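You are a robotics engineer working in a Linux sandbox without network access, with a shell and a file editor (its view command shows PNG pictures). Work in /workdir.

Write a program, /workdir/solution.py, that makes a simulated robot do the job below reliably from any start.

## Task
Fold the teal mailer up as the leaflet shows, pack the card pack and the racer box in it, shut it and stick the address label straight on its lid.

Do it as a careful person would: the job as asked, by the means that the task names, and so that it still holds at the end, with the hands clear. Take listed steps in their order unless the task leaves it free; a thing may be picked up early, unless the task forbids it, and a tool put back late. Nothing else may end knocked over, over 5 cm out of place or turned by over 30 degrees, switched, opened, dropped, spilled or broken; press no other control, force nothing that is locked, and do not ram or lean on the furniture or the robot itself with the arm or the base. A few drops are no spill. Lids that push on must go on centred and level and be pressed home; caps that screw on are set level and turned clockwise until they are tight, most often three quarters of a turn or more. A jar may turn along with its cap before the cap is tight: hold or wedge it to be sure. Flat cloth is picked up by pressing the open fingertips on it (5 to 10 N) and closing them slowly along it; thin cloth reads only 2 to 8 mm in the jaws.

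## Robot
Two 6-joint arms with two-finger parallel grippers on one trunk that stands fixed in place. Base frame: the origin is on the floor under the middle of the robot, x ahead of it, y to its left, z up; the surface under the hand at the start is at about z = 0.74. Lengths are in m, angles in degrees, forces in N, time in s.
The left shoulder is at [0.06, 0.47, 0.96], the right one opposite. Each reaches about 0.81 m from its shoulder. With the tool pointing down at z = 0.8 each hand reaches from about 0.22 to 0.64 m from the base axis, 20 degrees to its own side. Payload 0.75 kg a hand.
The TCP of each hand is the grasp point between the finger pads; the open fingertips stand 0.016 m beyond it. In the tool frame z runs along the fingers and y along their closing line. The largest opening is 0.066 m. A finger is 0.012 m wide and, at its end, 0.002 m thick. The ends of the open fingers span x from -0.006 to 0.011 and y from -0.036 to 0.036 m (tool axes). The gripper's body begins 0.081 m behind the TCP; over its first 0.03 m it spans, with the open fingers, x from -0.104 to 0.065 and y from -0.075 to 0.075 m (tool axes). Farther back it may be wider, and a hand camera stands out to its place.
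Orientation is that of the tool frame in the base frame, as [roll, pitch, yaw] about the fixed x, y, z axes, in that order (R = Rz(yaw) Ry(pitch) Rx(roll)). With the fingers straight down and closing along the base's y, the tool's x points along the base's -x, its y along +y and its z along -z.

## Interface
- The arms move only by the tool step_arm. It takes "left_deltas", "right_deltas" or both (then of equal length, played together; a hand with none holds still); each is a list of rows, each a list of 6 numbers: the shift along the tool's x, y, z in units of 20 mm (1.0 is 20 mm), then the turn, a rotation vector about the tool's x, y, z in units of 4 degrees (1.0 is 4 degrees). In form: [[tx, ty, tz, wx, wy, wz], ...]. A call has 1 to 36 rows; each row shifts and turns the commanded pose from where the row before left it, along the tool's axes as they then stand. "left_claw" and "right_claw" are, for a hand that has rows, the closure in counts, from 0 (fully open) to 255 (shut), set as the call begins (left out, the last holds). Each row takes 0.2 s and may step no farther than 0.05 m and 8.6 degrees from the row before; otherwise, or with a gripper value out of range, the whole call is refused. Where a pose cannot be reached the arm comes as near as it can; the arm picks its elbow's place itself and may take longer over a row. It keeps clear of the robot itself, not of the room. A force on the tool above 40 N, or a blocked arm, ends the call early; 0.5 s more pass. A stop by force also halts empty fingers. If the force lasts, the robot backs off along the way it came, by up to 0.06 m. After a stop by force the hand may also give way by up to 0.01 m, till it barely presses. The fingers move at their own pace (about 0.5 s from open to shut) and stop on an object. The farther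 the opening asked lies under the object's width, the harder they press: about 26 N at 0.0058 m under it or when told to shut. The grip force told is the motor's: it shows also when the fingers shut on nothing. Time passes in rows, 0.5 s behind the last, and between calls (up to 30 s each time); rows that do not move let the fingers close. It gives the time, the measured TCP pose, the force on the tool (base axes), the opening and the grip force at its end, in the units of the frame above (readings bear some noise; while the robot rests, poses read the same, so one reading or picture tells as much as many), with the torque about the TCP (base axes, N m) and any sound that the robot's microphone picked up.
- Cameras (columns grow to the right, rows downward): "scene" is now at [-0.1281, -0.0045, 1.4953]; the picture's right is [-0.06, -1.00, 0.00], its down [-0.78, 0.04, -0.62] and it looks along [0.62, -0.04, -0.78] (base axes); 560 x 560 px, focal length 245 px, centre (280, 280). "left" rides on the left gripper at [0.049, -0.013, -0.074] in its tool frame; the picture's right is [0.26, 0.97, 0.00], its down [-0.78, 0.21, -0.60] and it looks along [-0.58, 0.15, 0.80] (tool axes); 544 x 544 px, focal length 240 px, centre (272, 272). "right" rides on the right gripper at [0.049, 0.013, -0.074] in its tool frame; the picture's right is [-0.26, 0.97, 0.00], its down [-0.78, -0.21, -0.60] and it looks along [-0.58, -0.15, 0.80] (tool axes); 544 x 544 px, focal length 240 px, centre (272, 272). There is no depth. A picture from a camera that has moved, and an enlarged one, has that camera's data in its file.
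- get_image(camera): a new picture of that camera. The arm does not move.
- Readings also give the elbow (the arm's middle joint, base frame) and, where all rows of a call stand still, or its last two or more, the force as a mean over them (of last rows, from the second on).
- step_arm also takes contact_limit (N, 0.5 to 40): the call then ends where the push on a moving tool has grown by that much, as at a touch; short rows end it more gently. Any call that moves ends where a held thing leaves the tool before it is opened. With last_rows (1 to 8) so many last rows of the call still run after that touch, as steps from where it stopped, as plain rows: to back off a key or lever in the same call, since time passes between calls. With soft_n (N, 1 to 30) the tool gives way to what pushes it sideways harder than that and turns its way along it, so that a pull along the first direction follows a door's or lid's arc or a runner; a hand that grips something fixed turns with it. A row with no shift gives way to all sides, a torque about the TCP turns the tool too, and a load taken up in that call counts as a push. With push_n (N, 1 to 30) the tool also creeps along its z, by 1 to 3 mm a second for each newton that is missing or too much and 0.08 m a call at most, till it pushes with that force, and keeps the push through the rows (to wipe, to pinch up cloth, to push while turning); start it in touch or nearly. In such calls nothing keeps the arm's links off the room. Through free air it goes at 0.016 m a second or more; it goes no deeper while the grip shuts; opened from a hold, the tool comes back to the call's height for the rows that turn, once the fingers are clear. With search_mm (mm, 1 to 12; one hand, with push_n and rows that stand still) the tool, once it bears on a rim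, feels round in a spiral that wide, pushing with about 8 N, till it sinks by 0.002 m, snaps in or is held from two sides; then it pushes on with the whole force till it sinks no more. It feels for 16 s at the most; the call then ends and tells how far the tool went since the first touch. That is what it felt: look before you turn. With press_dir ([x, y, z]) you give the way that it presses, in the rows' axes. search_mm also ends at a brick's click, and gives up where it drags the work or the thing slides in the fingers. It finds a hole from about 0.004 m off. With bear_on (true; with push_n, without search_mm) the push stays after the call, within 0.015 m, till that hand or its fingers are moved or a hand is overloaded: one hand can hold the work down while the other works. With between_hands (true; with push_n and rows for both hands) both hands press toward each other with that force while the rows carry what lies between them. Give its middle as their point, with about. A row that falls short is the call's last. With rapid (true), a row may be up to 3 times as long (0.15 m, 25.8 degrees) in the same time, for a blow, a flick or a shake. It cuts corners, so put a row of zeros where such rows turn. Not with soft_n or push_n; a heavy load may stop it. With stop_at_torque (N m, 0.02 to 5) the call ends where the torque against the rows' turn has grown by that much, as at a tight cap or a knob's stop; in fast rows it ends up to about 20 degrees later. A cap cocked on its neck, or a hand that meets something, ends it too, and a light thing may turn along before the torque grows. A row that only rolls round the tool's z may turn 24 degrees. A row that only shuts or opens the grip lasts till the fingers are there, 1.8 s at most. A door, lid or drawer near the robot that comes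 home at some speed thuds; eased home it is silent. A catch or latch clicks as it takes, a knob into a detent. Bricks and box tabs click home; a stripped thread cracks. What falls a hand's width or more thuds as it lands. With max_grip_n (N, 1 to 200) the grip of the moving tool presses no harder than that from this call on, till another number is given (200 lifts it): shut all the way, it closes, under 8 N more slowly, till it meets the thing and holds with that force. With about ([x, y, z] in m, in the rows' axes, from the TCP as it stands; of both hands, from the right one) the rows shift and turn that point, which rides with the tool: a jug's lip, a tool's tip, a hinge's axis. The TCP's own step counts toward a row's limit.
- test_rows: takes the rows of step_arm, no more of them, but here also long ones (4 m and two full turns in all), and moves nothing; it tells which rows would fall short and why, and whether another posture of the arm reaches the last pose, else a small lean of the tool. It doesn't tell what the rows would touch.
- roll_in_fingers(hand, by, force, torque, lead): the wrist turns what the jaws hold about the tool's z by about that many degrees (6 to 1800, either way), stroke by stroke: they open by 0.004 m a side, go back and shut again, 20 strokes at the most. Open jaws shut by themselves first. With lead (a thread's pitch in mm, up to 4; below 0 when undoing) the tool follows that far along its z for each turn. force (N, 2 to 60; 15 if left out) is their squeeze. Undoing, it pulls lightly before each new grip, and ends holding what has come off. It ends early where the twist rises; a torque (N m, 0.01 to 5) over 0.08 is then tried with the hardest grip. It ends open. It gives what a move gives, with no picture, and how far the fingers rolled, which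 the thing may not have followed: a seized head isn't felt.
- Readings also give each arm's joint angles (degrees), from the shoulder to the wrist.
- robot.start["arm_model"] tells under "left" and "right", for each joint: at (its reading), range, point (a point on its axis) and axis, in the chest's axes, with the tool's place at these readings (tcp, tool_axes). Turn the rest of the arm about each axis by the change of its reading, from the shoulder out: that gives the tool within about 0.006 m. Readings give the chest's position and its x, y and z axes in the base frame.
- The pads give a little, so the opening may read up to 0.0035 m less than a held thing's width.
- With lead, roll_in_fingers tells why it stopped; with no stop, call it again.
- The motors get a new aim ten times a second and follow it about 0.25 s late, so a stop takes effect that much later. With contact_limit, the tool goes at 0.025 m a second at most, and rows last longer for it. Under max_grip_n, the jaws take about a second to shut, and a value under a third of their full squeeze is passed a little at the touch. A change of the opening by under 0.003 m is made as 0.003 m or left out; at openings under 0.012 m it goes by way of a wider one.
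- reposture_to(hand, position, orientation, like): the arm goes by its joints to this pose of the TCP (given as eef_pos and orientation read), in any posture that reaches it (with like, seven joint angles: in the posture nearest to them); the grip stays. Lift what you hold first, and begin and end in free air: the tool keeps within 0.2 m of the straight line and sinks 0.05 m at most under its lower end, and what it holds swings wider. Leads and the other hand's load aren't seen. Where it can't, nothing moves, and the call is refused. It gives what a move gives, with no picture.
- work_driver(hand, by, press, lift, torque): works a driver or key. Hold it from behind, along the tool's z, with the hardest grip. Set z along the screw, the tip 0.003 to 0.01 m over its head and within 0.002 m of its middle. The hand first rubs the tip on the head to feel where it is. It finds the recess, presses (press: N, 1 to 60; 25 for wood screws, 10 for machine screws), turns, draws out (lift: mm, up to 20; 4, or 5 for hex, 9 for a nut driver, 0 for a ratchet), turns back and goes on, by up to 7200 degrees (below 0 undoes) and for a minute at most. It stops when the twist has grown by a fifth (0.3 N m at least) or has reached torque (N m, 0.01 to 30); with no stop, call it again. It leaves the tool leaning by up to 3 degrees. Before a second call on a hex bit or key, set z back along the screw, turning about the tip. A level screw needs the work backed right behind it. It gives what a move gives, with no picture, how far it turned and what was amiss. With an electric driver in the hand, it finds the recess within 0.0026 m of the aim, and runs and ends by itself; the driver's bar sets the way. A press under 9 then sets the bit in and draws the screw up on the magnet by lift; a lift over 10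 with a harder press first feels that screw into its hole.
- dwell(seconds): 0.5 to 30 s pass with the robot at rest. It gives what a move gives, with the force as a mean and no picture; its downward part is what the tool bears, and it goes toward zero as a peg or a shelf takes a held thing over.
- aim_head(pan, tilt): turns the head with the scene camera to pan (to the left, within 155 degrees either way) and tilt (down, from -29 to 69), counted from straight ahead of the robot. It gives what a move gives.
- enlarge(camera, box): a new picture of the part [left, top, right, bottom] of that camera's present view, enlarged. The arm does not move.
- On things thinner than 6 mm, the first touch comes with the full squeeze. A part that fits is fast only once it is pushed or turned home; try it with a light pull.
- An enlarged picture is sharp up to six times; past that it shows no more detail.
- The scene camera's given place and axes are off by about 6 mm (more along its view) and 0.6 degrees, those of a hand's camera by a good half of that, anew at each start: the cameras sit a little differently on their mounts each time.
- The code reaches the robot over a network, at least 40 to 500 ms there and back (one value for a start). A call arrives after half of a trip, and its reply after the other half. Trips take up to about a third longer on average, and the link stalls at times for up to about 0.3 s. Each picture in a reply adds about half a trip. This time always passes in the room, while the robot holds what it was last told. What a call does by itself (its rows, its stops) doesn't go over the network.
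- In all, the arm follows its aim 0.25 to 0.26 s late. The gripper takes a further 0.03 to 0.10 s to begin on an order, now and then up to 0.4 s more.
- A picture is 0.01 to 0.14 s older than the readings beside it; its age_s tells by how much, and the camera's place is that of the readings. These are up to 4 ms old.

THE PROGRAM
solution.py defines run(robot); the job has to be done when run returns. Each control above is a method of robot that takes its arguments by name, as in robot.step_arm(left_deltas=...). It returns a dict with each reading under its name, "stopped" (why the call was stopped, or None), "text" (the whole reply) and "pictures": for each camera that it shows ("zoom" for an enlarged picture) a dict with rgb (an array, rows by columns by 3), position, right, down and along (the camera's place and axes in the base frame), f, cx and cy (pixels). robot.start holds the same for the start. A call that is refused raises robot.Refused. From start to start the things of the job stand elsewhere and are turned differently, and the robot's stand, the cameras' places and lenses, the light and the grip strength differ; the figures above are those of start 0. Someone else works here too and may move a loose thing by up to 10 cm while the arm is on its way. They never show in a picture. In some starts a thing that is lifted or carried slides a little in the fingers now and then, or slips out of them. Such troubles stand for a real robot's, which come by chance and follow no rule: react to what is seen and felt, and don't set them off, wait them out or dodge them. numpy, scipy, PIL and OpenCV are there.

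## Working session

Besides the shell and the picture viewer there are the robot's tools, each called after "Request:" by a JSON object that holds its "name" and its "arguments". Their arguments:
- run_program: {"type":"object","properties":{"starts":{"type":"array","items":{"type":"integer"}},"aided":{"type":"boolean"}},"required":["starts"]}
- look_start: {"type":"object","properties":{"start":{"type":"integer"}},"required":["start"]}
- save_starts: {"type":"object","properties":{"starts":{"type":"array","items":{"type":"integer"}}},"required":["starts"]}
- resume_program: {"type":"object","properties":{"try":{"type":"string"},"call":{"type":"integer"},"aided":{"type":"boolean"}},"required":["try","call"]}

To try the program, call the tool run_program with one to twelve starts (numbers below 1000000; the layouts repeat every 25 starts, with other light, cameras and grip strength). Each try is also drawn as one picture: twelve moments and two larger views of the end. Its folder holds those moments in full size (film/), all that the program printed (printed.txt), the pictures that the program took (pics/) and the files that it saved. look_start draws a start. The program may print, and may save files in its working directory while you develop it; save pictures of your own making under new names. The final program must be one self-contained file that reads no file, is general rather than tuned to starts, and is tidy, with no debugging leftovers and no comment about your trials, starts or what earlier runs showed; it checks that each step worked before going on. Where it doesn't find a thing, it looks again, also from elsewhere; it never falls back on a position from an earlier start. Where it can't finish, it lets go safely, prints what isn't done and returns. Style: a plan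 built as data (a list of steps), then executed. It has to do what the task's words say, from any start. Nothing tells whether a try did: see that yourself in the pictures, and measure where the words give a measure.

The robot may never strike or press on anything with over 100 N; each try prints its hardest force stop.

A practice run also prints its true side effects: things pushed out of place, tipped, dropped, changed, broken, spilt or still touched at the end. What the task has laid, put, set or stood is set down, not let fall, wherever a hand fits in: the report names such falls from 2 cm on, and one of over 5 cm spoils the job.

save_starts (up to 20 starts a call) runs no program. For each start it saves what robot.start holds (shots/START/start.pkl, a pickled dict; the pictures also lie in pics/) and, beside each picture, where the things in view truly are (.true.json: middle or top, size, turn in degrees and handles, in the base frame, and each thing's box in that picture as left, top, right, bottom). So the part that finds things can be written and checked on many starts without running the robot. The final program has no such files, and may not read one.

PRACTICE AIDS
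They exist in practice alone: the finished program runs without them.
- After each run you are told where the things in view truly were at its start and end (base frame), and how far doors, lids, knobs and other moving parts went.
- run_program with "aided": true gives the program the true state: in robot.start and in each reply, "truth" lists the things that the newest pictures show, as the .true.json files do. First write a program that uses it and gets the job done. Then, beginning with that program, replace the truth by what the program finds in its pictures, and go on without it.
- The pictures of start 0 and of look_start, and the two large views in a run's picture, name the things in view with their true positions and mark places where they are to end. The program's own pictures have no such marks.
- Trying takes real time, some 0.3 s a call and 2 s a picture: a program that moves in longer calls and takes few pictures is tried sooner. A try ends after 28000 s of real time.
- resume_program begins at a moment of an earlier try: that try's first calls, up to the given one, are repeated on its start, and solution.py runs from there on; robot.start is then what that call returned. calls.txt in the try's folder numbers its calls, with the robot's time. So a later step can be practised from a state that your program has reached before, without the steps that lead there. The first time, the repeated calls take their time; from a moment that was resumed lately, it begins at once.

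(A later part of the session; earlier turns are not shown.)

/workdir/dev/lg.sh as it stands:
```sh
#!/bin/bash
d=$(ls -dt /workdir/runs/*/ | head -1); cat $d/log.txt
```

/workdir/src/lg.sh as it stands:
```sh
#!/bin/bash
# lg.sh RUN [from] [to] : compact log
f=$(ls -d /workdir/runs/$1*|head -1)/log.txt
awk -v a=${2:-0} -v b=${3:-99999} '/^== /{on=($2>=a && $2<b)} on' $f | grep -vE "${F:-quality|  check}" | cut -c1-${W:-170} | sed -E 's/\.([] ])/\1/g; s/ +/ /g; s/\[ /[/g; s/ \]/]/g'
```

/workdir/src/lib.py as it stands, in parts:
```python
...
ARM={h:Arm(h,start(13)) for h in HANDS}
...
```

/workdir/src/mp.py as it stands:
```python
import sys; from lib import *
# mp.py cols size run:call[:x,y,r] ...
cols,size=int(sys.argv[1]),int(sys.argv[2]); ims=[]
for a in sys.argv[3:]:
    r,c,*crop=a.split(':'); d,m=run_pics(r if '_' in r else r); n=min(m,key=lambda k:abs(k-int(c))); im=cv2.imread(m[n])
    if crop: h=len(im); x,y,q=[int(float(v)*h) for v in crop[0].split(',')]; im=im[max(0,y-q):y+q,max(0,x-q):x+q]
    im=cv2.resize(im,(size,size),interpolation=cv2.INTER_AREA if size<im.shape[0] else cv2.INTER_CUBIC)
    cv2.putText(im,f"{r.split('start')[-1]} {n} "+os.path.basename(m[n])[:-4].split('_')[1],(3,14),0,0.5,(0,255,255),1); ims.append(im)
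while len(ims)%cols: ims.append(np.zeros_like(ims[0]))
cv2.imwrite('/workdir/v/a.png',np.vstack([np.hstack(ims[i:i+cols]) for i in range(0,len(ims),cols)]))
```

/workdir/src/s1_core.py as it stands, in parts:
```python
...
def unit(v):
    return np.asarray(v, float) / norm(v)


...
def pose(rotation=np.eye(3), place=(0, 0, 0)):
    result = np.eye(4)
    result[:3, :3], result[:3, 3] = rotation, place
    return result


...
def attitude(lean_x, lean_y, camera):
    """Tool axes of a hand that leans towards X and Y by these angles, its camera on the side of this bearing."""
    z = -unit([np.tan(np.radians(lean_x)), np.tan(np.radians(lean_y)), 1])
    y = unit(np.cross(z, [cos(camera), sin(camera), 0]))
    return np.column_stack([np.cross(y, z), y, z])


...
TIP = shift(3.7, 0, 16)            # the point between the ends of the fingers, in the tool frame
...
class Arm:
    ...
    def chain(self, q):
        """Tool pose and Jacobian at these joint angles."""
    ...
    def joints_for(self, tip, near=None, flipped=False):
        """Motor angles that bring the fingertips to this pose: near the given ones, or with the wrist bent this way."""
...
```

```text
truly, at the start (base frame, m): teal mailer middle [0.28, 0.095, 0.741], turned -105.0 degrees; card pack middle [0.282, 0.557, 0.758], turned -173.0 degrees; teal mailer inside top [0.284, 0.093, 0.743], turned -105.0 degrees; racer box middle [0.292, 0.427, 0.76], turned -180.0 degrees; address label middle [0.258, -0.311, 0.815], turned -124.0 degrees; teal mailer back wall middle [0.366, 0.071, 0.741], turned to -0.0 degrees (shut 90.0, open 0.0); teal mailer right outer wall middle [0.247, -0.027, 0.741], turned to -0.0 degrees (shut 90.0, open 0.0); teal mailer right back ear middle [0.334, -0.04, 0.741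], turned to 0.0 degrees (shut 90.0, open 0.0); teal mailer front wall middle [0.195, 0.118, 0.741], turned to 0.0 degrees (shut 90.0, open 0.0); teal mailer right wall top middle [0.237, -0.062, 0.741], turned to 0.0 degrees (shut 90.0, open 0.0); teal mailer right front ear middle [0.165, 0.007, 0.741], turned to -0.0 degrees (shut 90.0, open 0.0); teal mailer right inner wall middle [0.228, -0.096, 0.741], turned to 0.0 degrees (shut 90.0, open 0.0); teal mailer left outer wall middle [0.314, 0.216, 0.741], turned to -0.0 degrees (shut 90.0, open 0.0); teal mailer lid middle [0.45, 0.048, 0.741], turned to -0.0 degrees (shut 90.0, open 0.0); teal mailer left back ear middle [0.395, 0.182, 0.741], turned to 0.0 degrees (shut 90.0, open 0.0); teal mailer right lid wing middle [0.422, -0.055, 0.741], turned to 0.0 degrees (shut 90.0, open 0.0)
truly, at the end (base frame, m): teal mailer middle [0.398, 0.016, 0.741], turned -92.0 degrees; address label middle [0.399, 0.015, 0.806], turned 89.0 degrees; label feeder middle [0.293, -0.334, 0.777], turned -124.0 degrees; teal mailer left wall top middle [0.401, 0.106, 0.807], turned to 87.5 degrees (shut 90.0, open 0.0); teal mailer left outer wall middle [0.401, 0.109, 0.774], turned to 89.6 degrees (shut 90.0, open 0.0); teal mailer left lid wing middle [0.402, 0.098, 0.78], turned to 89.5 degrees (shut 90.0, open 0.0); teal mailer left inner wall middle [0.401, 0.102, 0.775], turned to 91.9 degrees (shut 90.0, open 0.0); teal mailer right wall top middle [0.394, -0.074, 0.807], turned to 87.2 degrees (shut 90.0, open 0.0); teal mailer right outer wall middle [0.394, -0.078, 0.774], turned to 89.6 degrees (shut 90.0, open 0.0); teal mailer right lid wing middle [0.396, -0.066, 0.78], turned to 90.0 degrees (shut 90.0, open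 0.0); teal mailer right inner wall middle [0.395, -0.071, 0.775], turned to 92.2 degrees (shut 90.0, open 0.0); order board middle [0.287, 0.487, 0.744], turned -176.0 degrees; teal mailer lid middle [0.398, 0.016, 0.804], turned to 91.5 degrees (shut 90.0, open 0.0); teal mailer front wall middle [0.341, 0.018, 0.774], turned to 89.4 degrees (shut 90.0, open 0.0); teal mailer tuck flap middle [0.344, 0.018, 0.773], turned to 88.1 degrees (shut 90.0, open 0.0); teal mailer back wall middle [0.453, 0.014, 0.774], turned to 90.9 degrees (shut 90.0, open 0.0)
truly, parts that move: teal mailer back wall turns from 90 (shut) to 0 (open) degrees: -0 at the start, -0 to 153.2 on the way, 90.9 at the end; teal mailer right outer wall turns from 90 (shut) to 0 (open) degrees: -0 at the start, -0 to 90.4 on the way, 89.6 at the end; teal mailer right back ear turns from 90 (shut) to 0 (open) degrees: 0 at the start, -48.5 to 148 on the way, 89.7 at the end; teal mailer front wall turns from 90 (shut) to 0 (open) degrees: 0 at the start, 0 to 151.1 on the way, 89.4 at the end; teal mailer right wall top turns from 90 (shut) to 0 (open) degrees: 0 at the start, -0.4 to 99.4 on the way, 87.2 at the end; teal mailer right front ear turns from 90 (shut) to 0 (open) degrees: -0 at the start, -39.2 to 146.8 on the way, 89.5 at the end; teal mailer right inner wall turns from 90 (shut) to 0 (open) degrees: 0 at the start, -0.1 to 109.1 on the way, 92.2 at the end; teal mailer left outer wall turns from 90 (shut) to 0 (open) degrees: -0 at the start, -0 to 90.4 on the way, 89.6 at the end
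pack the card pack: the card pack has been moved

start 46: the program ran to its end; ended at 1676 s after 881 calls; force stops 0; side effects: none; picture: runs/090_start46/film.png
truly, at the start (base frame, m): teal mailer middle [0.283, -0.042, 0.741], turned -72.0 degrees; card pack middle [0.407, 0.3, 0.758], turned 107.0 degrees; teal mailer inside top [0.286, -0.041, 0.743], turned -72.0 degrees; racer box middle [0.281, 0.268, 0.76], turned 100.0 degrees; address label middle [0.36, -0.429, 0.815], turned -128.0 degrees; teal mailer right wall top middle [0.332, -0.196, 0.741], turned to 0.0 degrees (shut 90.0, open 0.0); teal mailer right back ear middle [0.401, -0.125, 0.741], turned to 0.0 degrees (shut 90.0, open 0.0); teal mailer right outer wall middle [0.321, -0.162, 0.741], turned to -0.0 degrees (shut 90.0, open 0.0); teal mailer right inner wall middle [0.343, -0.23, 0.741], turned to 0.0 degrees (shut 90.0, open 0.0); teal mailer right lid wing middle [0.483, -0.089, 0.741], turned to 0.0 degrees (shut 90.0, open 0.0); teal mailer right front ear middle [0.234, -0.178, 0.741], turned to -0.0 degrees (shut 90.0, open 0.0); teal mailer back wall middle [0.367, -0.015, 0.741], turned to -0.0 degrees (shut 90.0, open 0.0); teal mailer lid middle [0.451, 0.012, 0.741], turned to -0.0 degrees (shut 90.0, open 0.0); teal mailer left back ear middle [0.331, 0.094, 0.741], turned to 0.0 degrees (shut 90.0, open 0.0); teal mailer front wall middle [0.198, -0.069, 0.741], turned to 0.0 degrees (shut 90.0, open 0.0); teal mailer left lid wing middle [0.418, 0.113, 0.741], turned to 0.0 degrees (shut 90.0, open 0.0)
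truly, at the end (base frame, m): address label middle [0.404, 0.009, 0.806], turned -90.0 degrees; order board middle [0.339, 0.283, 0.744], turned 104.0 degrees; teal mailer left wall top middle [0.403, 0.1, 0.807], turned to 81.7 degrees (shut 90.0, open 0.0); label feeder middle [0.393, -0.454, 0.777], turned -128.0 degrees; teal mailer left outer wall middle [0.403, 0.103, 0.774], turned to 89.6 degrees (shut 90.0, open 0.0); teal mailer left inner wall middle [0.403, 0.096, 0.776], turned to 97.6 degrees (shut 90.0, open 0.0); teal mailer left lid wing middle [0.405, 0.092, 0.78], turned to 90.3 degrees (shut 90.0, open 0.0); teal mailer right wall top middle [0.4, -0.08, 0.806], turned to 94.5 degrees (shut 90.0, open 0.0); teal mailer right outer wall middle [0.4, -0.084, 0.774], turned to 89.6 degrees (shut 90.0, open 0.0); teal mailer right lid wing middle [0.402, -0.072, 0.78], turned to 90.5 degrees (shut 90.0, open 0.0); teal mailer right inner wall middle [0.4, -0.077, 0.774], turned to 84.9 degrees (shut 90.0, open 0.0); teal mailer lid middle [0.402, 0.01, 0.804], turned to 91.5 degrees (shut 90.0, open 0.0); teal mailer front wall middle [0.345, 0.011, 0.774], turned to 89.4 degrees (shut 90.0, open 0.0); teal mailer tuck flap middle [0.348, 0.011, 0.773], turned to 88.1 degrees (shut 90.0, open 0.0); teal mailer back wall middle [0.458, 0.009, 0.774], turned to 90.9 degrees (shut 90.0, open 0.0); yellow towel middle [0.654, 0.475, 0.763], its own corners [[0.556, 0.428, 0.743], [0.681, 0.457, 0.743], [0.724, 0.562, 0.743], [0.516, 0.485, 0.743]], 26% lying open
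truly, parts that move: teal mailer right wall top turns from 90 (shut) to 0 (open) degrees: 0 at the start, 0 to 99.6 on the way, 94.5 at the end; teal mailer right back ear turns from 90 (shut) to 0 (open) degrees: 0 at the start, -48 to 151.6 on the way, 89.5 at the end; teal mailer right outer wall turns from 90 (shut) to 0 (open) degrees: -0 at the start, -0 to 90.4 on the way, 89.6 at the end; teal mailer right inner wall turns from 90 (shut) to 0 (open) degrees: 0 at the start, 0 to 99.2 on the way, 84.9 at the end; teal mailer right lid wing turns from 90 (shut) to 0 (open) degrees: 0 at the start, -0.2 to 157.1 on the way, 90.5 at the end; teal mailer right front ear turns from 90 (shut) to 0 (open) degrees: -0 at the start, -38.8 to 148.3 on the way, 89.5 at the end; teal mailer back wall turns from 90 (shut) to 0 (open) degrees: -0 at the start, -0.1 to 153.1 on the way, 90.9 at the end; teal mailer lid turns from 90 (shut) to 0 (open) degrees: -0 at the start, -2.2 to 91.5 on the way, 91.5 at the end

start 48: the program ran to its end; ended at 1493 s after 869 calls; force stops 0; side effects: none; picture: runs/090_start48/film.png
truly, at the start (base frame, m): teal mailer middle [0.366, 0.063, 0.741], turned -73.0 degrees; card pack middle [0.359, 0.401, 0.758], turned -81.0 degrees; teal mailer inside top [0.37, 0.064, 0.743], turned -73.0 degrees; racer box middle [0.489, 0.415, 0.76], turned -88.0 degrees; address label middle [0.325, -0.341, 0.815], turned -120.0 degrees; teal mailer right front ear middle [0.315, -0.072, 0.741], turned to -0.0 degrees (shut 90.0, open 0.0); teal mailer front wall middle [0.281, 0.038, 0.741], turned to 0.0 degrees (shut 90.0, open 0.0); teal mailer left inner wall middle [0.31, 0.252, 0.741], turned to 0.0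 degrees (shut 90.0, open 0.0); teal mailer left wall top middle [0.32, 0.218, 0.741], turned to 0.0 degrees (shut 90.0, open 0.0); teal mailer left back ear middle [0.417, 0.198, 0.741], turned to 0.0 degrees (shut 90.0, open 0.0); teal mailer left outer wall middle [0.33, 0.184, 0.741], turned to -0.0 degrees (shut 90.0, open 0.0); teal mailer right outer wall middle [0.402, -0.058, 0.741], turned to -0.0 degrees (shut 90.0, open 0.0); teal mailer right wall top middle [0.412, -0.092, 0.741], turned to 0.0 degrees (shut 90.0, open 0.0); teal mailer right inner wall middle [0.423, -0.126, 0.741], turned to 0.0 degrees (shut 90.0, open 0.0); teal mailer left lid wing middle [0.505, 0.215, 0.741], turned to 0.0 degrees (shut 90.0, open 0.0); order board middle [0.429, 0.409, 0.744], turned -84.0 degrees
truly, at the end (base frame, m): address label middle [0.396, 0.018, 0.806], turned -91.0 degrees; label feeder middle [0.361, -0.362, 0.777], turned -120.0 degrees; teal mailer left wall top middle [0.395, 0.108, 0.806], turned to 93.4 degrees (shut 90.0, open 0.0); order board middle [0.429, 0.409, 0.744], turned -84.0 degrees; teal mailer left outer wall middle [0.395, 0.112, 0.774], turned to 89.6 degrees (shut 90.0, open 0.0); teal mailer left lid wing middle [0.396, 0.1, 0.78], turned to 89.8 degrees (shut 90.0, open 0.0); teal mailer left inner wall middle [0.395, 0.104, 0.774], turned to 86.0 degrees (shut 90.0, open 0.0); teal mailer right wall top middle [0.391, -0.072, 0.807], turned to 88.3 degrees (shut 90.0, open 0.0); teal mailer right outer wall middle [0.39, -0.075, 0.774], turned to 89.6 degrees (shut 90.0, open 0.0); teal mailer right lid wing middle [0.392, -0.064, 0.78], turned to 90.0 degrees (shut 90.0, open 0.0); teal mailer right inner wall middle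 [0.391, -0.068, 0.775], turned to 91.1 degrees (shut 90.0, open 0.0); teal mailer lid middle [0.393, 0.018, 0.804], turned to 91.5 degrees (shut 90.0, open 0.0); teal mailer front wall middle [0.336, 0.02, 0.774], turned to 89.4 degrees (shut 90.0, open 0.0); teal mailer tuck flap middle [0.339, 0.019, 0.773], turned to 88.1 degrees (shut 90.0, open 0.0); teal mailer back wall middle [0.449, 0.017, 0.774], turned to 90.9 degrees (shut 90.0, open 0.0)
truly, parts that move: teal mailer right front ear turns from 90 (shut) to 0 (open) degrees: -0 at the start, -43.9 to 151.5 on the way, 89.5 at the end; teal mailer front wall turns from 90 (shut) to 0 (open) degrees: 0 at the start, -0.6 to 152.3 on the way, 89.4 at the end; teal mailer left inner wall turns from 90 (shut) to 0 (open) degrees: 0 at the start, 0 to 102.8 on the way, 86 at the end; teal mailer left wall top turns from 90 (shut) to 0 (open) degrees: 0 at the start, 0 to 99.4 on the way, 93.4 at the end; teal mailer left back ear turns from 90 (shut) to 0 (open) degrees: 0 at the start, -45.5 to 153.4 on the way, 89.5 at the end; teal mailer left outer wall turns from 90 (shut) to 0 (open) degrees: -0 at the start, -0 to 90.4 on the way, 89.6 at the end; teal mailer right outer wall turns from 90 (shut) to 0 (open) degrees: -0 at the start, -0 to 90.4 on the way, 89.6 at the end; teal mailer right wall top turns from 90 (shut) to 0 (open) degrees: 0 at the start, -0.1 to 99.7 on the way, 88.3 at the end

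start 49: the program ran to its end; ended at 712 s after 511 calls; force stops 16, the hardest at 40 N; side effects: none; picture: runs/090_start49/film.png
truly, at the start (base frame, m): teal mailer middle [0.33, -0.087, 0.741], turned -74.0 degrees; card pack middle [0.304, 0.297, 0.758], turned -29.0 degrees; teal mailer inside top [0.334, -0.086, 0.743], turned -74.0 degrees; racer box middle [0.373, 0.407, 0.76], turned -36.0 degrees; address label middle [0.284, -0.423, 0.815], turned -60.0 degrees; teal mailer left inner wall middle [0.277, 0.103, 0.741], turned to 0.0 degrees (shut 90.0, open 0.0); teal mailer left wall top middle [0.286, 0.069, 0.741], turned to 0.0 degrees (shut 90.0, open 0.0); teal mailer left outer wall middle [0.296, 0.034, 0.741], turned to -0.0 degrees (shut 90.0, open 0.0); teal mailer left back ear middle [0.383, 0.047, 0.741], turned to 0.0 degrees (shut 90.0, open 0.0); teal mailer front wall middle [0.245, -0.111, 0.741], turned to 0.0 degrees (shut 90.0, open 0.0); teal mailer right outer wall middle [0.364, -0.208, 0.741], turned to -0.0 degrees (shut 90.0, open 0.0); teal mailer right front ear middle [0.277, -0.222, 0.741], turned to -0.0 degrees (shut 90.0, open 0.0); teal mailer back wall middle [0.416, -0.063, 0.741], turned to -0.0 degrees (shut 90.0, open 0.0); teal mailer right wall top middle [0.374, -0.243, 0.741], turned to 0.0 degrees (shut 90.0, open 0.0); teal mailer right back ear middle [0.446, -0.174, 0.741], turned to 0.0 degrees (shut 90.0, open 0.0); teal mailer left lid wing middle [0.471, 0.063, 0.741], turned to 0.0 degrees (shut 90.0, open 0.0)
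truly, at the end (base frame, m): teal mailer middle [0.391, -0.025, 0.741], turned -93.0 degrees; card pack middle [0.305, 0.297, 0.758], turned -29.0 degrees; teal mailer inside top [0.395, -0.026, 0.743], turned -93.0 degrees; racer box middle [0.373, 0.407, 0.76], turned -36.0 degrees; address label middle [0.284, -0.423, 0.815], turned -60.0 degrees; teal mailer right lid wing middle [0.439, -0.134, 0.862], turned to 0.1 degrees (shut 90.0, open 0.0); label feeder middle [0.32, -0.402, 0.777], turned -60.0 degrees; order board middle [0.341, 0.356, 0.744], turned -32.0 degrees; teal mailer right inner wall middle [0.381, -0.222, 0.742], turned to -0.1 degrees (shut 90.0, open 0.0); teal mailer right wall top middle [0.382, -0.187, 0.742], turned to -0.0 degrees (shut 90.0, open 0.0); teal mailer left lid wing middle [0.45, 0.078, 0.862], turned to 0.0 degrees (shut 90.0, open 0.0); teal mailer right back ear middle [0.453, -0.14, 0.773], turned to -29.8 degrees (shut 90.0, open 0.0); teal mailer left inner wall middle [0.401, 0.172, 0.742], turned to 0.0 degrees (shut 90.0, open 0.0); teal mailer right outer wall middle [0.384, -0.151, 0.742], turned to 0.1 degrees (shut 90.0, open 0.0); teal mailer tuck flap middle [0.442, -0.028, 0.945], turned to 0.0 degrees (shut 90.0, open 0.0); teal mailer left wall top middle [0.399, 0.136, 0.742], turned to -0.0 degrees (shut 90.0, open 0.0)
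truly, parts that move: teal mailer left inner wall turns from 90 (shut) to 0 (open) degrees: 0 at the start, 0 to 0.2 on the way, 0 at the end; teal mailer left wall top turns from 90 (shut) to 0 (open) degrees: 0 at the start, 0 to 1.2 on the way, -0 at the end; teal mailer left outer wall turns from 90 (shut) to 0 (open) degrees: -0 at the start, -0 to 1.6 on the way, 0 at the end; teal mailer left back ear turns from 90 (shut) to 0 (open) degrees: 0 at the start, -48.5 to 107.4 on the way, 4 at the end; teal mailer front wall turns from 90 (shut) to 0 (open) degrees: 0 at the start, 0 to 1.1 on the way, 0 at the end; teal mailer right outer wall turns from 90 (shut) to 0 (open) degrees: -0 at the start, -0 to 0.2 on the way, 0.1 at the end; teal mailer right front ear turns from 90 (shut) to 0 (open) degrees: -0 at the start, -0 to 0.8 on the way, 0.8 at the end; teal mailer back wall turns from 90 (shut) to 0 (open) degrees: -0 at the start, -0.2 to 154.9 on the way, 91.5 at the end
e mailer into place for the front wall: a move was stopped: stopped in row 6 (left hand): the force on the tool passed its limit at 40 N (the readings are from after the stop); the commanded pose is now the measured one
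slide the mailer into place for the front wall: a move was stopped: stopped in row 6 (left hand): the force on the tool passed its limit at 40 N (the readings are from after the stop); the commanded pose is now the measured one
slide the mailer into place for the front wall: a move was stopped: stopped in row 7 (left hand): the force on the tool passed its limit at 40 N (the readings are from after the stop); the commanded pose is now the measured one
slide the mailer into place for the front wall: a move was stopped: stopped in row 6 (left hand): the force on the tool passed its limit at 40 N (the readings are from after the stop); the commanded pose is now the measured one
slide the mailer into place for the front wall: a move was stopped: stopped in row 6 (left hand): the force on the tool passed its limit at 40 N (the readings are from after the stop); the commanded pose is now the measured one
slide the mailer into place for the front wall: a move was stopped: stopped in row 9 (left hand): the force on the tool passed its limit at 40 N (the readings are from after the stop); the commanded pose is now the measured one
slide the mailer into place for the front wall: a move was stopped: stopped in row 6 (left hand): the force on the tool passed its limit at 40 N (the readings are from after the stop); the commanded pose is now the measured one
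slide the mailer into place for the front wall: a move was stopped: stopped in row 7 (left hand): the force on the tool passed its limit at 40 N (the readings are from after the stop); the commanded pose is now the measured one
slide the mailer into place for the front wall: a move was stopped: stopped in row 6 (left hand): the force on the tool passed its limit at 40 N (the readings are from after the stop); the commanded pose is now the measured one
slide the mailer into place for the front wall: a move was stopped: stopped in row 7 (left hand): the force on the tool passed its limit at 40 N (the readings are from after the stop); the commanded pose is now the measured one
slide the mailer into place for the front wall: a move was stopped: stopped in row 6 (left hand): the force on the tool passed its limit at 40 N (the readings are from after the stop); the commanded pose is now the measured one

start 52: the program ran to its end; ended at 1466 s after 846 calls; force stops 0; side effects: none; picture: runs/090_start52/film.png
truly, at the start (base frame, m): teal mailer middle [0.329, 0.009, 0.741], turned -93.0 degrees; card pack middle [0.295, 0.363, 0.758], turned -115.0 degrees; teal mailer inside top [0.333, 0.009, 0.743], turned -93.0 degrees; racer box middle [0.41, 0.303, 0.76], turned -122.0 degrees; address label middle [0.252, -0.374, 0.815], turned -86.0 degrees; teal mailer right front ear middle [0.236, -0.102, 0.741], turned to -0.0 degrees (shut 90.0, open 0.0); teal mailer front wall middle [0.24, 0.013, 0.741], turned to 0.0 degrees (shut 90.0, open 0.0); teal mailer right outer wall middle [0.323, -0.117, 0.741], turned to -0.0 degrees (shut 90.0, open 0.0); teal mailer right wall top middle [0.321, -0.153, 0.741], turned to 0.0 degrees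 (shut 90.0, open 0.0); teal mailer right inner wall middle [0.32, -0.188, 0.741], turned to 0.0 degrees (shut 90.0, open 0.0); teal mailer right back ear middle [0.411, -0.11, 0.741], turned to 0.0 degrees (shut 90.0, open 0.0); teal mailer back wall middle [0.418, 0.005, 0.741], turned to -0.0 degrees (shut 90.0, open 0.0); teal mailer left front ear middle [0.246, 0.128, 0.741], turned to -0.0 degrees (shut 90.0, open 0.0); teal mailer left outer wall middle [0.334, 0.135, 0.741], turned to -0.0 degrees (shut 90.0, open 0.0); teal mailer left wall top middle [0.336, 0.171, 0.741], turned to 0.0 degrees (shut 90.0, open 0.0); teal mailer left inner wall middle [0.338, 0.206, 0.741], turned to 0.0 degrees (shut 90.0, open 0.0)
truly, at the end (base frame, m): address label middle [0.396, 0.015, 0.806], turned -91.0 degrees; label feeder middle [0.294, -0.371, 0.777], turned -86.0 degrees; order board middle [0.358, 0.333, 0.744], turned -117.0 degrees; teal mailer left wall top middle [0.396, 0.106, 0.807], turned to 81.8 degrees (shut 90.0, open 0.0); teal mailer left outer wall middle [0.396, 0.109, 0.774], turned to 89.6 degrees (shut 90.0, open 0.0); teal mailer left lid wing middle [0.397, 0.098, 0.78], turned to 89.4 degrees (shut 90.0, open 0.0); teal mailer left inner wall middle [0.396, 0.102, 0.776], turned to 97.5 degrees (shut 90.0, open 0.0); teal mailer right wall top middle [0.391, -0.075, 0.806], turned to 92.6 degrees (shut 90.0, open 0.0); teal mailer right outer wall middle [0.391, -0.078, 0.774], turned to 89.6 degrees (shut 90.0, open 0.0); teal mailer right lid wing middle [0.392, -0.067, 0.78], turned to 88.5 degrees (shut 90.0, open 0.0); teal mailer right inner wall middle [0.391, -0.071, 0.774], turned to 87.2 degrees (shut 90.0, open 0.0); teal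 mailer lid middle [0.394, 0.016, 0.804], turned to 91.5 degrees (shut 90.0, open 0.0); teal mailer front wall middle [0.337, 0.017, 0.774], turned to 89.4 degrees (shut 90.0, open 0.0); teal mailer tuck flap middle [0.34, 0.017, 0.773], turned to 88.1 degrees (shut 90.0, open 0.0); teal mailer back wall middle [0.449, 0.014, 0.774], turned to 90.9 degrees (shut 90.0, open 0.0); yellow towel middle [0.654, 0.525, 0.763], its own corners [[0.556, 0.478, 0.743], [0.681, 0.507, 0.743], [0.724, 0.611, 0.743], [0.516, 0.535, 0.743]], 26% lying open
truly, parts that move: teal mailer right front ear turns from 90 (shut) to 0 (open) degrees: -0 at the start, -39.2 to 145.2 on the way, 89.5 at the end; teal mailer front wall turns from 90 (shut) to 0 (open) degrees: 0 at the start, -1.6 to 151.1 on the way, 89.4 at the end; teal mailer right outer wall turns from 90 (shut) to 0 (open) degrees: -0 at the start, -0 to 90.4 on the way, 89.6 at the end; teal mailer right wall top turns from 90 (shut) to 0 (open) degrees: 0 at the start, -0.4 to 99.6 on the way, 92.6 at the end; teal mailer right inner wall turns from 90 (shut) to 0 (open) degrees: 0 at the start, -0.1 to 99 on the way, 87.2 at the end; teal mailer right back ear turns from 90 (shut) to 0 (open) degrees: 0 at the start, -52.1 to 150.7 on the way, 89.5 at the end; teal mailer back wall turns from 90 (shut) to 0 (open) degrees: -0 at the start, -0.1 to 154.2 on the way, 90.9 at the end; teal mailer left front ear turns from 90 (shut) to 0 (open) degrees: -0 at the start, -41.3 to 153.6 on the way, 89.5 at the end

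start 53: the program ran to its end; ended at 1484 s after 888 calls; force stops 0; side effects: none; picture: runs/090_start53/film.png
truly, at the start (base frame, m): teal mailer middle [0.277, 0.024, 0.741], turned -122.0 degrees; card pack middle [0.559, 0.352, 0.758], turned 99.0 degrees; teal mailer inside top [0.28, 0.022, 0.743], turned -122.0 degrees; racer box middle [0.429, 0.338, 0.76], turned 92.0 degrees; address label middle [0.267, -0.351, 0.815], turned -100.0 degrees; teal mailer left inner wall middle [0.381, 0.191, 0.741], turned to 0.0 degrees (shut 90.0, open 0.0); order board middle [0.489, 0.344, 0.744], turned 96.0 degrees; teal mailer right back ear middle [0.29, -0.12, 0.741], turned to 0.0 degrees (shut 90.0, open 0.0); teal mailer right lid wing middle [0.37, -0.16, 0.741], turned to 0.0 degrees (shut 90.0, open 0.0); teal mailer left wall top middle [0.363, 0.161, 0.741], turned to 0.0 degrees (shut 90.0, open 0.0); teal mailer back wall middle [0.352, -0.023, 0.741], turned to -0.0 degrees (shut 90.0, open 0.0); teal mailer lid middle [0.426, -0.07, 0.741], turned to -0.0 degrees (shut 90.0, open 0.0); teal mailer left outer wall middle [0.344, 0.131, 0.741], turned to -0.0 degrees (shut 90.0, open 0.0); teal mailer left front ear middle [0.264, 0.168, 0.741], turned to -0.0 degrees (shut 90.0, open 0.0); teal mailer right outer wall middle [0.21, -0.083, 0.741], turned to -0.0 degrees (shut 90.0, open 0.0); teal mailer right wall top middle [0.191, -0.113, 0.741], turned to -0.0 degrees (shut 90.0, open 0.0)
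truly, at the end (base frame, m): address label middle [0.4, 0.01, 0.806], turned 92.0 degrees; label feeder middle [0.308, -0.358, 0.777], turned -100.0 degrees; teal mailer left wall top middle [0.399, 0.102, 0.807], turned to 83.2 degrees (shut 90.0, open 0.0); order board middle [0.489, 0.344, 0.744], turned 96.0 degrees; teal mailer left outer wall middle [0.399, 0.105, 0.774], turned to 89.6 degrees (shut 90.0, open 0.0); teal mailer right wall top middle [0.398, -0.078, 0.807], turned to 87.2 degrees (shut 90.0, open 0.0); teal mailer left lid wing middle [0.401, 0.094, 0.78], turned to 89.4 degrees (shut 90.0, open 0.0); teal mailer left inner wall middle [0.399, 0.098, 0.775], turned to 96.1 degrees (shut 90.0, open 0.0); teal mailer right outer wall middle [0.398, -0.082, 0.774], turned to 89.6 degrees (shut 90.0, open 0.0); teal mailer right lid wing middle [0.4, -0.071, 0.78], turned to 89.1 degrees (shut 90.0, open 0.0); teal mailer right inner wall middle [0.398, -0.075, 0.775], turned to 92.2 degrees (shut 90.0, open 0.0); teal mailer lid middle [0.399, 0.012, 0.804], turned to 91.5 degrees (shut 90.0, open 0.0); teal mailer front wall middle [0.342, 0.012, 0.774], turned to 89.4 degrees (shut 90.0, open 0.0); teal mailer tuck flap middle [0.345, 0.012, 0.773], turned to 88.1 degrees (shut 90.0, open 0.0); teal mailer back wall middle [0.455, 0.011, 0.774], turned to 90.9 degrees (shut 90.0, open 0.0); yellow towel middle [0.654, 0.525, 0.763], its own corners [[0.556, 0.478, 0.743], [0.681, 0.507, 0.743], [0.724, 0.611, 0.743], [0.516, 0.535, 0.743]], 26% lying open
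truly, parts that move: teal mailer left inner wall turns from 90 (shut) to 0 (open) degrees: 0 at the start, 0 to 99.3 on the way, 96.1 at the end; teal mailer right back ear turns from 90 (shut) to 0 (open) degrees: 0 at the start, -45.7 to 149.9 on the way, 89.5 at the end; teal mailer right lid wing turns from 90 (shut) to 0 (open) degrees: 0 at the start, -0.2 to 156 on the way, 89.1 at the end; teal mailer left wall top turns from 90 (shut) to 0 (open) degrees: 0 at the start, 0 to 99.5 on the way, 83.2 at the end; teal mailer back wall turns from 90 (shut) to 0 (open) degrees: -0 at the start, -0 to 152.4 on the way, 90.9 at the end; teal mailer lid turns from 90 (shut) to 0 (open) degrees: -0 at the start, -2.1 to 91.5 on the way, 91.5 at the end; teal mailer left outer wall turns from 90 (shut) to 0 (open) degrees: -0 at the start, -0 to 90.4 on the way, 89.6 at the end; teal mailer left front ear turns from 90 (shut) to 0 (open) degrees: -0 at the start, -40.8 to 148.8 on the way, 89.5 at the end
take the label off its feeder: the address label has been moved

start 58: the program ran to its end; ended at 1723 s after 940 calls; force stops 0; side effects: none; picture: runs/090_start58/film.png
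truly, at the start (base frame, m): teal mailer middle [0.303, 0.025, 0.742], turned -74.0 degrees; card pack middle [0.294, 0.286, 0.759], turned -24.0 degrees; teal mailer inside top [0.306, 0.026, 0.743], turned -74.0 degrees; racer box middle [0.354, 0.401, 0.76], turned -31.0 degrees; address label middle [0.227, -0.453, 0.815], turned -92.0 degrees; teal mailer right outer wall middle [0.337, -0.097, 0.742], turned to -0.0 degrees (shut 90.0, open 0.0); teal mailer right wall top middle [0.346, -0.131, 0.742], turned to -0.0 degrees (shut 90.0, open 0.0); teal mailer right back ear middle [0.418, -0.062, 0.741], turned to 0.0 degrees (shut 90.0, open 0.0); teal mailer right inner wall middle [0.356, -0.165, 0.742], turned to -0.0 degrees (shut 90.0, open 0.0); teal mailer right front ear middle [0.249, -0.11, 0.742], turned to -0.0 degrees (shut 90.0, open 0.0); teal mailer back wall middle [0.388, 0.049, 0.741], turned to 0.0 degrees (shut 90.0, open 0.0); teal mailer front wall middle [0.217, 0.001, 0.742], turned to -0.0 degrees (shut 90.0, open 0.0); teal mailer right lid wing middle [0.501, -0.03, 0.741], turned to 0.0 degrees (shut 90.0, open 0.0); teal mailer left back ear middle [0.356, 0.159, 0.741], turned to 0.0 degrees (shut 90.0, open 0.0); teal mailer left lid wing middle [0.444, 0.174, 0.741], turned to 0.0 degrees (shut 90.0, open 0.0); teal mailer left wall top middle [0.259, 0.18, 0.742], turned to -0.0 degrees (shut 90.0, open 0.0)
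truly, at the end (base frame, m): address label middle [0.388, 0.018, 0.806], turned -92.0 degrees; order board middle [0.336, 0.355, 0.744], turned -23.0 degrees; teal mailer left wall top middle [0.389, 0.108, 0.807], turned to 82.7 degrees (shut 90.0, open 0.0); label feeder middle [0.272, -0.429, 0.777], turned -78.0 degrees; teal mailer left outer wall middle [0.389, 0.111, 0.774], turned to 89.6 degrees (shut 90.0, open 0.0); teal mailer left lid wing middle [0.39, 0.1, 0.78], turned to 90.0 degrees (shut 90.0, open 0.0); teal mailer left inner wall middle [0.389, 0.104, 0.775], turned to 96.6 degrees (shut 90.0, open 0.0); teal mailer right wall top middle [0.383, -0.072, 0.807], turned to 89.3 degrees (shut 90.0, open 0.0); teal mailer right outer wall middle [0.383, -0.076, 0.774], turned to 89.6 degrees (shut 90.0, open 0.0); teal mailer right lid wing middle [0.384, -0.064, 0.78], turned to 90.0 degrees (shut 90.0, open 0.0); teal mailer right inner wall middle [0.383, -0.069, 0.775], turned to 90.1 degrees (shut 90.0, open 0.0); teal mailer lid middle [0.386, 0.018, 0.804], turned to 91.5 degrees (shut 90.0, open 0.0); teal mailer front wall middle [0.329, 0.02, 0.774], turned to 89.4 degrees (shut 90.0, open 0.0); teal mailer tuck flap middle [0.332, 0.02, 0.773], turned to 88.1 degrees (shut 90.0, open 0.0); teal mailer back wall middle [0.442, 0.016, 0.774], turned to 90.9 degrees (shut 90.0, open 0.0); yellow towel middle [0.654, 0.475, 0.763], its own corners [[0.556, 0.428, 0.743], [0.681, 0.457, 0.743], [0.724, 0.561, 0.743], [0.516, 0.485, 0.743]], 26% lying open
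truly, parts that move: teal mailer right outer wall turns from 90 (shut) to 0 (open) degrees: -0 at the start, -0 to 90.4 on the way, 89.6 at the end; teal mailer right wall top turns from 90 (shut) to 0 (open) degrees: -0 at the start, -0 to 99.5 on the way, 89.3 at the end; teal mailer right back ear turns from 90 (shut) to 0 (open) degrees: 0 at the start, -52.1 to 151.5 on the way, 89.6 at the end; teal mailer right inner wall turns from 90 (shut) to 0 (open) degrees: -0 at the start, -0.1 to 104.5 on the way, 90.1 at the end; teal mailer right front ear turns from 90 (shut) to 0 (open) degrees: -0 at the start, -38.7 to 147.4 on the way, 89.5 at the end; teal mailer back wall turns from 90 (shut) to 0 (open) degrees: 0 at the start, 0 to 154.2 on the way, 90.9 at the end; teal mailer front wall turns from 90 (shut) to 0 (open) degrees: -0 at the start, -0.4 to 151 on the way, 89.4 at the end; teal mailer right lid wing turns from 90 (shut) to 0 (open) degrees: 0 at the start, -0.4 to 157.4 on the way, 90 at the end
```

```bash
cd /workdir/src; F="quality|check|say|jump|thumb" ./lg.sh 090_start49 150 300 | head -50; for s in 50 36 40 43; do grep -B4 -A2 "^STOP.*force" ../runs/090_start$s/log.txt | grep -E "shove|trouble|STOP|behind" | cut -c1-170; done
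```

```text
== 155 t252 r340 slide the mailer into place for the back wall #1.0
 shove right 66.0 [283 -56 744] [395 -37 1]
 behind [15 -10.6] [5.63 -5.21 -0.49]
look 170 [391 -29 6] [1 -3 -1] bw=61 lbe=9
== 170 t275 r377 slide the mailer into place for the back wall #2.0
 shove left 0 [305 168 741] [398 -27 -0]
STOP 178 stopped in row 8 (left hand): the force on the tool passed its limit at 40 N (the readings are from after the 
trouble {'left': (array([38., 32., 113., 36., 41., 2]), (np.float64(39.861207964426384), np.float64(4.870400269070646)))}
SETBACK a move was stopped: stopped in row 8 (left hand): the force on the tool passed its limit at 40 N (the readings are from after the stop); the commanded pose is now
look 188 [391 -29 6] [1 -3 -1] bw=61 lbe=9
== 188 t296 r401 slide the mailer into place for the back wall #3.0
 shove left 0 [305 168 741] [398 -27 0]
STOP 194 stopped in row 7 (left hand): the force on the tool passed its limit at 40 N (the readings are from after the 
trouble {'left': (array([38., 31., 114., 36., 41., 1]), (np.float64(40.82791579411462), np.float64(4.870429627448428)))}
SETBACK a move was stopped: stopped in row 7 (left hand): the force on the tool passed its limit at 40 N (the readings are from after the stop); the commanded pose is now
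look 204 [391 -29 6] [1 -3 -1] bw=61 lbe=10
== 204 t315 r423 slide the mailer into place for the back wall #4.0
 shove left 0 [305 168 741] [398 -27 0]
STOP 212 stopped in row 8 (left hand): the force on the tool passed its limit at 40 N (the readings are from after the 
trouble {'left': (array([38., 32., 114., 36., 42., 2]), (np.float64(39.92134885821943), np.float64(5.355705951588902)))}
SETBACK a move was stopped: stopped in row 8 (left hand): the force on the tool passed its limit at 40 N (the readings are from after the stop); the commanded pose is now
look 222 [391 -29 6] [1 -3 -1] bw=61 lbe=9
== 222 t336 r445 slide the mailer into place for the back wall #5.0
 shove left 0 [305 168 741] [398 -27 0]
STOP 228 stopped in row 8 (left hand): the force on the tool passed its limit at 40 N (the readings are from after the 
trouble {'left': (array([38., 32., 114., 36., 42., 1]), (np.float64(39.78130902191027), np.float64(5.045437326920638)))}
SETBACK a move was stopped: stopped in row 8 (left hand): the force on the tool passed its limit at 40 N (the readings are from after the stop); the commanded pose is now
look 238 [391 -29 6] [1 -3 -1] bw=61 lbe=9
== 238 t355 r465 fold the back wall #0.0
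look 271 [384 -25 1] [1 -3 -0] bw=93 lbe=5 rbe=-30
== 271 t416 r559 slide the mailer into place for the front wall #0.0
 shove left 0 [317 179 741] [402 -23 -15]
STOP 279 stopped in row 7 (left hand): the force on the tool passed its limit at 40 N (the readings are from after the 
trouble {'left': (array([36., 34., 109., 32., 47., 4]), (np.float64(82.05776557636673), np.float64(5.243973732066127)))}
SETBACK a move was stopped: stopped in row 7 (left hand): the force on the tool passed its limit at 40 N (the readings are from after the stop); the commanded pose is now
look 289 [385 -26 -0] [1 -3 -0] bw=92 lbe=4 rbe=-30
== 289 t438 r580 slide the mailer into place for the front wall #1.0
 shove left 0 [322 179 741] [402 -25 -15]
STOP 297 stopped in row 6 (left hand): the force on the tool passed its limit at 40 N (the readings are from after the 
trouble {'left': (array([36., 33., 109., 31., 47., 5]), (np.float64(82.25430558059831), np.float64(5.01039632809534)))}
SETBACK a move was stopped: stopped in row 6 (left hand): the force on the tool passed its limit at 40 N (the readings are from after the stop); the commanded pose is now
look 307 [385 -26 -0] [1 -3 -0] bw=92 lbe=5 rbe=-30
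  shove left 0 [342. 192. 741.] [389. -19. -15.]
STOP 227 stopped in row 7 (left hand): the force on the tool passed its limit at 41 N (the readings are from after the 
trouble {'left': (array([ 31.,  37., 102.,  31.,  55.,   8.]), (np.float64(41.945576900518816), np.float64(4.223884561088844)))}
  shove left 66.0 [350. 110. 743.] [297.   0.  12.]
STOP 82 stopped in row 3 (left hand): the force on the tool passed its limit at 40 N (the readings are from after the 
trouble {'left': (array([50., 39., 92.,  0., 49., 65.]), (np.float64(3.7048918675663316), np.float64(0.2952891188815135)))}
  shove right 66.0 [327. -52. 743.] [297. -37.   1.]
STOP 96 stopped in row 3 (right hand): the force on the tool passed its limit at 40 N (the readings are from after the
trouble {'right': (array([55., 45., 80.,  4., 55., 58.]), (np.float64(6.334649510536902), np.float64(0.20216141244859137)))}
  shove left 0 [351. 196. 741.] [398. -15. -15.]
STOP 231 stopped in row 6 (left hand): the force on the tool passed its limit at 40 N (the readings are from after the 
trouble {'left': (array([ 33.,  37., 102.,  24.,  51.,   9.]), (np.float64(42.74450618689706), np.float64(3.8552105509793493)))}
  shove left 0 [354. 196. 741.] [398. -16. -15.]
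STOP 246 stopped in row 7 (left hand): the force on the tool passed its limit at 40 N (the readings are from after the 
trouble {'left': (array([ 33.,  38., 100.,  23.,  52.,  10.]), (np.float64(37.80247350737193), np.float64(3.9571725174645107)))}
```

```bash
cd /workdir/src; for d in ../runs/090_start* ../runs/085_start*; do awk -v d=$(basename $d | sed 's/_start/_/') '/^== /{call=$2} /^look/{bw=0; if (match($0,/bw=[0-9]+/)) bw=substr($0,RSTART+3,RLENGTH-3); if (pend!="") {print pend, "->", $3,$4,$5,$6, res; pend=""}; prev=$3" "$4" "$5" "$6} /shove/ && $3=="0" {pend=d" "call" bw"bw" "$2" "$4" "$5" "$6" | "prev" aim "$(NF); res=""} /^STOP.*force/{res=res" STOP"} /behind/{res=res" "$2" "$3" "$4}' $d/log.txt; done | sed -E 's/\.([] ])/\1/g; s/ +/ /g; s/\[ /[/g' | grep -v "bw0" | cut -c1-120 | awk '!(/^090_49/ && n++>4)'; python3 mp.py 3 420 090_49:276 090_49:289 090_49:175
```

```text
090_36 231 bw91 left [340 215 741] | [389 6 -4] [-1 aim -15] -> [405 2 -15] [-2 [15 8.79] [-2.1
090_40 184 bw61 right [488 -224 | [395 -31 8] [-4 aim 0] -> [383 -27 1] [-5 [-2.5 3.06] [-1.88
090_40 254 bw86 right [482 -243 | [431 -34 -4] [-5 aim -15] -> [418 -27 -15] [-4 [-2.69 2.94] [-0.9
090_42 145 bw60 right [482 -194 | [399 4 5] [-5 aim 0] -> [393 7 0] [-4 [-2.49 2.61] [-0.62
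090_43 160 bw61 left [281 171 741] | [392 -13 14] [0 aim -0] -> [414 -8 -0] [-0 [12.64 6.95] [-3.88
090_43 223 bw92 left [351 196 741] | [389 -15 -7] [-0 aim -15] -> [390 -16 -8] [1 STOP
090_43 241 bw92 left [354 196 741] | [390 -16 -8] [1 aim -15] -> [391 -17 -9] [-0 STOP
090_43 256 bw91 left [359 195 742] | [391 -17 -9] [-0 aim -15] -> [399 -21 -15] [0 [15 7.28] [
090_45 154 bw62 left [300 200 741] | [392 6 8] [0 aim -0] -> [405 10 -1] [-1 [12.96 6.24] [-2.34
090_45 216 bw91 left [357 221 741] | [393 9 -8] [-1 aim -15] -> [404 6 -16] [-1 [15 7.31] [-0.16
090_46 157 bw61 right [508 -226 | [396 -42 14] [-3 aim -0] -> [377 -36 0] [-3 [-4.09 0.8 ]
090_46 216 bw91 left [338 178 741] | [377 -33 -7] [-2 aim -15] -> [389 -37 -15] [-3 [15 8.26] [-0.19
090_48 174 bw62 right [491 -190 | [397 3 9] [aim 0] -> [384 8 1] [[-2.98 1.38] [-1.57
090_49 140 bw65 right [430 -232 | [322 -46 13] [aim 0] -> [305 -41 1] [[-4.09 0.22] [-1.84
090_49 170 bw61 left [305 168 741] | [391 -29 6] [aim -0] -> [391 -29 6] [STOP
090_49 188 bw61 left [305 168 741] | [391 -29 6] [aim 0] -> [391 -29 6] [STOP
090_49 204 bw61 left [305 168 741] | [391 -29 6] [aim 0] -> [391 -29 6] [STOP
090_49 222 bw61 left [305 168 741] | [391 -29 6] [aim 0] -> [391 -29 6] [STOP
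090_50 158 bw61 right [495 -217 | [396 -26 10] [aim 0] -> [382 -21 0] [[0.61 0.61] [-0.96
090_50 219 bw91 left [342 192 741] | [380 -19 -7] [aim -15] -> [381 -21 -8] [STOP
090_50 237 bw91 left [347 191 741] | [381 -21 -8] [aim -15] -> [392 -24 -16] [[13.9 6.36] [-4.51
090_52 178 bw92 left [339 196 741] | [385 -14 -5] [-1 aim -15] -> [400 -18 -15] [-0 [15 6.6] [
090_53 184 bw62 right [498 -187 | [397 3 11] [-4 aim -0] -> [383 8 0] [-4 [-3.49 2.8 ]
090_53 243 bw91 left [346 212 741] | [384 1 -7] [-4 aim -15] -> [396 -3 -15] [-4 [13.74 7.24] [
090_58 169 bw62 left [243 127 742] | [391 -28 26] [aim 1] -> [429 -19 2] [[15 9.17] [-4.95
090_58 232 bw92 left [342 177 741] | [391 -32 -4] [aim -15] -> [406 -37 -14] [[10.43 5.35] [
085_27 188 bw92 left [331 190 741] | [381 -18 -4] [3 aim -12] -> [395 -21 -13] [4 [15 7.36] [-2.52
085_28 200 bw63 right [494 -190 | [398 2 9] [-3 aim -0] -> [386 7 0] [-3 [-4.95 2.36] [-0.98
085_29 139 bw61 left [261 136 741] | [389 -37 19] [-3 aim -0] -> [417 -25 1] [-3 [5.39 3.95] [
085_29 199 bw92 left [349 178 741] | [390 -33 -7] [-4 aim -12] -> [398 -36 -12] [-4 [12.4 6.23] [
085_32 185 bw92 left [348 208 741] | [388 -3 -6] [-3 aim -12] -> [397 -6 -12] [-2 [14 5.42] [
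085_33 174 bw62 left [245 125 741] | [387 -36 24] [aim 0] -> [419 -20 1] [[3.81 0.19] [
085_33 248 bw92 left [344 172 741] | [389 -37 -5] [aim -12] -> [400 -41 -12] [[13.26 6.65] [
085_34 157 bw62 left [304 167 741] | [392 -29 7] [aim 0] -> [402 -26 1] [[3.85 -1.29]
085_34 216 bw91 left [351 183 741] | [389 -28 -7] [aim -12] -> [397 -31 -12] [[10.25 4.95] [
085_37 156 bw64 right [434 -280 | [312 -103 17] aim -0] -> [288 -96 1] [[-3.38 -0.15] [-1.32
085_37 185 bw61 left [290 100 741] | [391 -90 11] [aim -0] -> [407 -84 1] [[6.19 3.21] [
085_37 243 bw93 left [346 118 741] | [393 -92 -5] [4 aim -12] -> [403 -94 -12] [3 [15 10.53] [
085_39 182 bw59 right [504 -220 | [396 -34 13] [-2 aim 0] -> [379 -28 1] [-2 [-2.95 0.85] [-0.68
085_39 258 bw87 right [475 -243 | [418 -35 -2] [-2 aim -12] -> [398 -1 -16] [-2 [-2.67 0.59] [-0.23
085_41 200 bw63 left [312 172 741] | [395 -26 5] [4 aim 0] -> [403 -24 -0] [3 [10.64 5.1 ]
085_41 260 bw92 left [351 188 741] | [389 -23 -7] [3 aim -12] -> [397 -26 -12] [4 [10.89 5.76] [
```

```bash
cd /workdir/src; cat > t8.py <<'E'
from lib import *
def ratio(h,tip,d):
    a=ARM[h]
    try: q=a.joints_for(tip)
    except Setback: return np.nan
    fr,J=a.chain(q); r=(fr@TIP)[:3,3]-fr[:3,3]; Jt=J[:3]+np.cross(J[3:].T,r).T
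    C=Jt/a.STIFFNESS@Jt.T; return (C@unit(d))[2]/C[2,2]
for h,p,d,ly in (('left',(317,179),(1,0.1,0),18),('left',(305,168),(1,.2,0),18),('left',(351,196),(1,0,0),18),('left',(351,196),(1,0,0),0),('left',(350,110),(-1,-1,0),0),('right',(490,-220),(-1,0,0),-18),('right',(330,-220),(1,0,0),-18),('left',(490,200),(-1,0,0),18)):
    print(h,p,d,ly,[round(float(ratio(h,pose(attitude(lx,ly,180),(*p,741)),d)),2) for lx in (-24,-12,0,12,20,28,36)])
E
python3 t8.py; python3 mp.py 3 420 090_49:276 090_49:289 090_49:175; grep -A8 "^== 7[0-9] \|^== 8[0-9] " ../runs/090_start36/log.txt | grep -v quality | cut -c1-130 | head -12
```

```text
left (317, 179) (1, 0.1, 0) 18 [nan, 0.74, 0.65, 0.48, 0.35, 0.22, 0.13]
left (305, 168) (1, 0.2, 0) 18 [nan, 0.61, 0.55, 0.38, 0.26, 0.14, 0.06]
left (351, 196) (1, 0, 0) 18 [0.83, 0.84, 0.74, 0.56, 0.43, 0.31, 0.21]
left (351, 196) (1, 0, 0) 0 [0.64, 0.69, 0.65, 0.48, 0.34, 0.22, 0.13]
left (350, 110) (-1, -1, 0) 0 [0.11, 0.08, 0.08, 0.15, 0.21, 0.25, 0.27]
right (490, -220) (-1, 0, 0) -18 [-0.75, -0.71, -0.61, -0.47, -0.38, -0.29, nan]
right (330, -220) (1, 0, 0) -18 [0.9, 0.88, 0.82, 0.61, 0.46, 0.32, 0.21]
left (490, 200) (-1, 0, 0) 18 [-0.71, -0.68, -0.59, -0.45, -0.36, -0.27, nan]
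== 75 t144 r160 slide the mailer into place for the back ear #1.0
  shove left 66.0 [350. 110. 743.] [297.   0.  12.]
  check 0.3 0.0 124 121
STOP 82 stopped in row 3 (left hand): the force on the tool passed its limit at 40 N (the readings are from after the 
trouble {'left': (array([50., 39., 92.,  0., 49., 65.]), (np.float64(3.7048918675663316), np.float64(0.2952891188815135)))}
SETBACK a move was stopped: stopped in row 3 (left hand): the force on the tool passed its limit at 40 N (the readings are from af
look 92 [320. 104.  12.] [-2. -1.  0.] 
== 92 t166 r187 slide the mailer into place for the back ear #2.0
```

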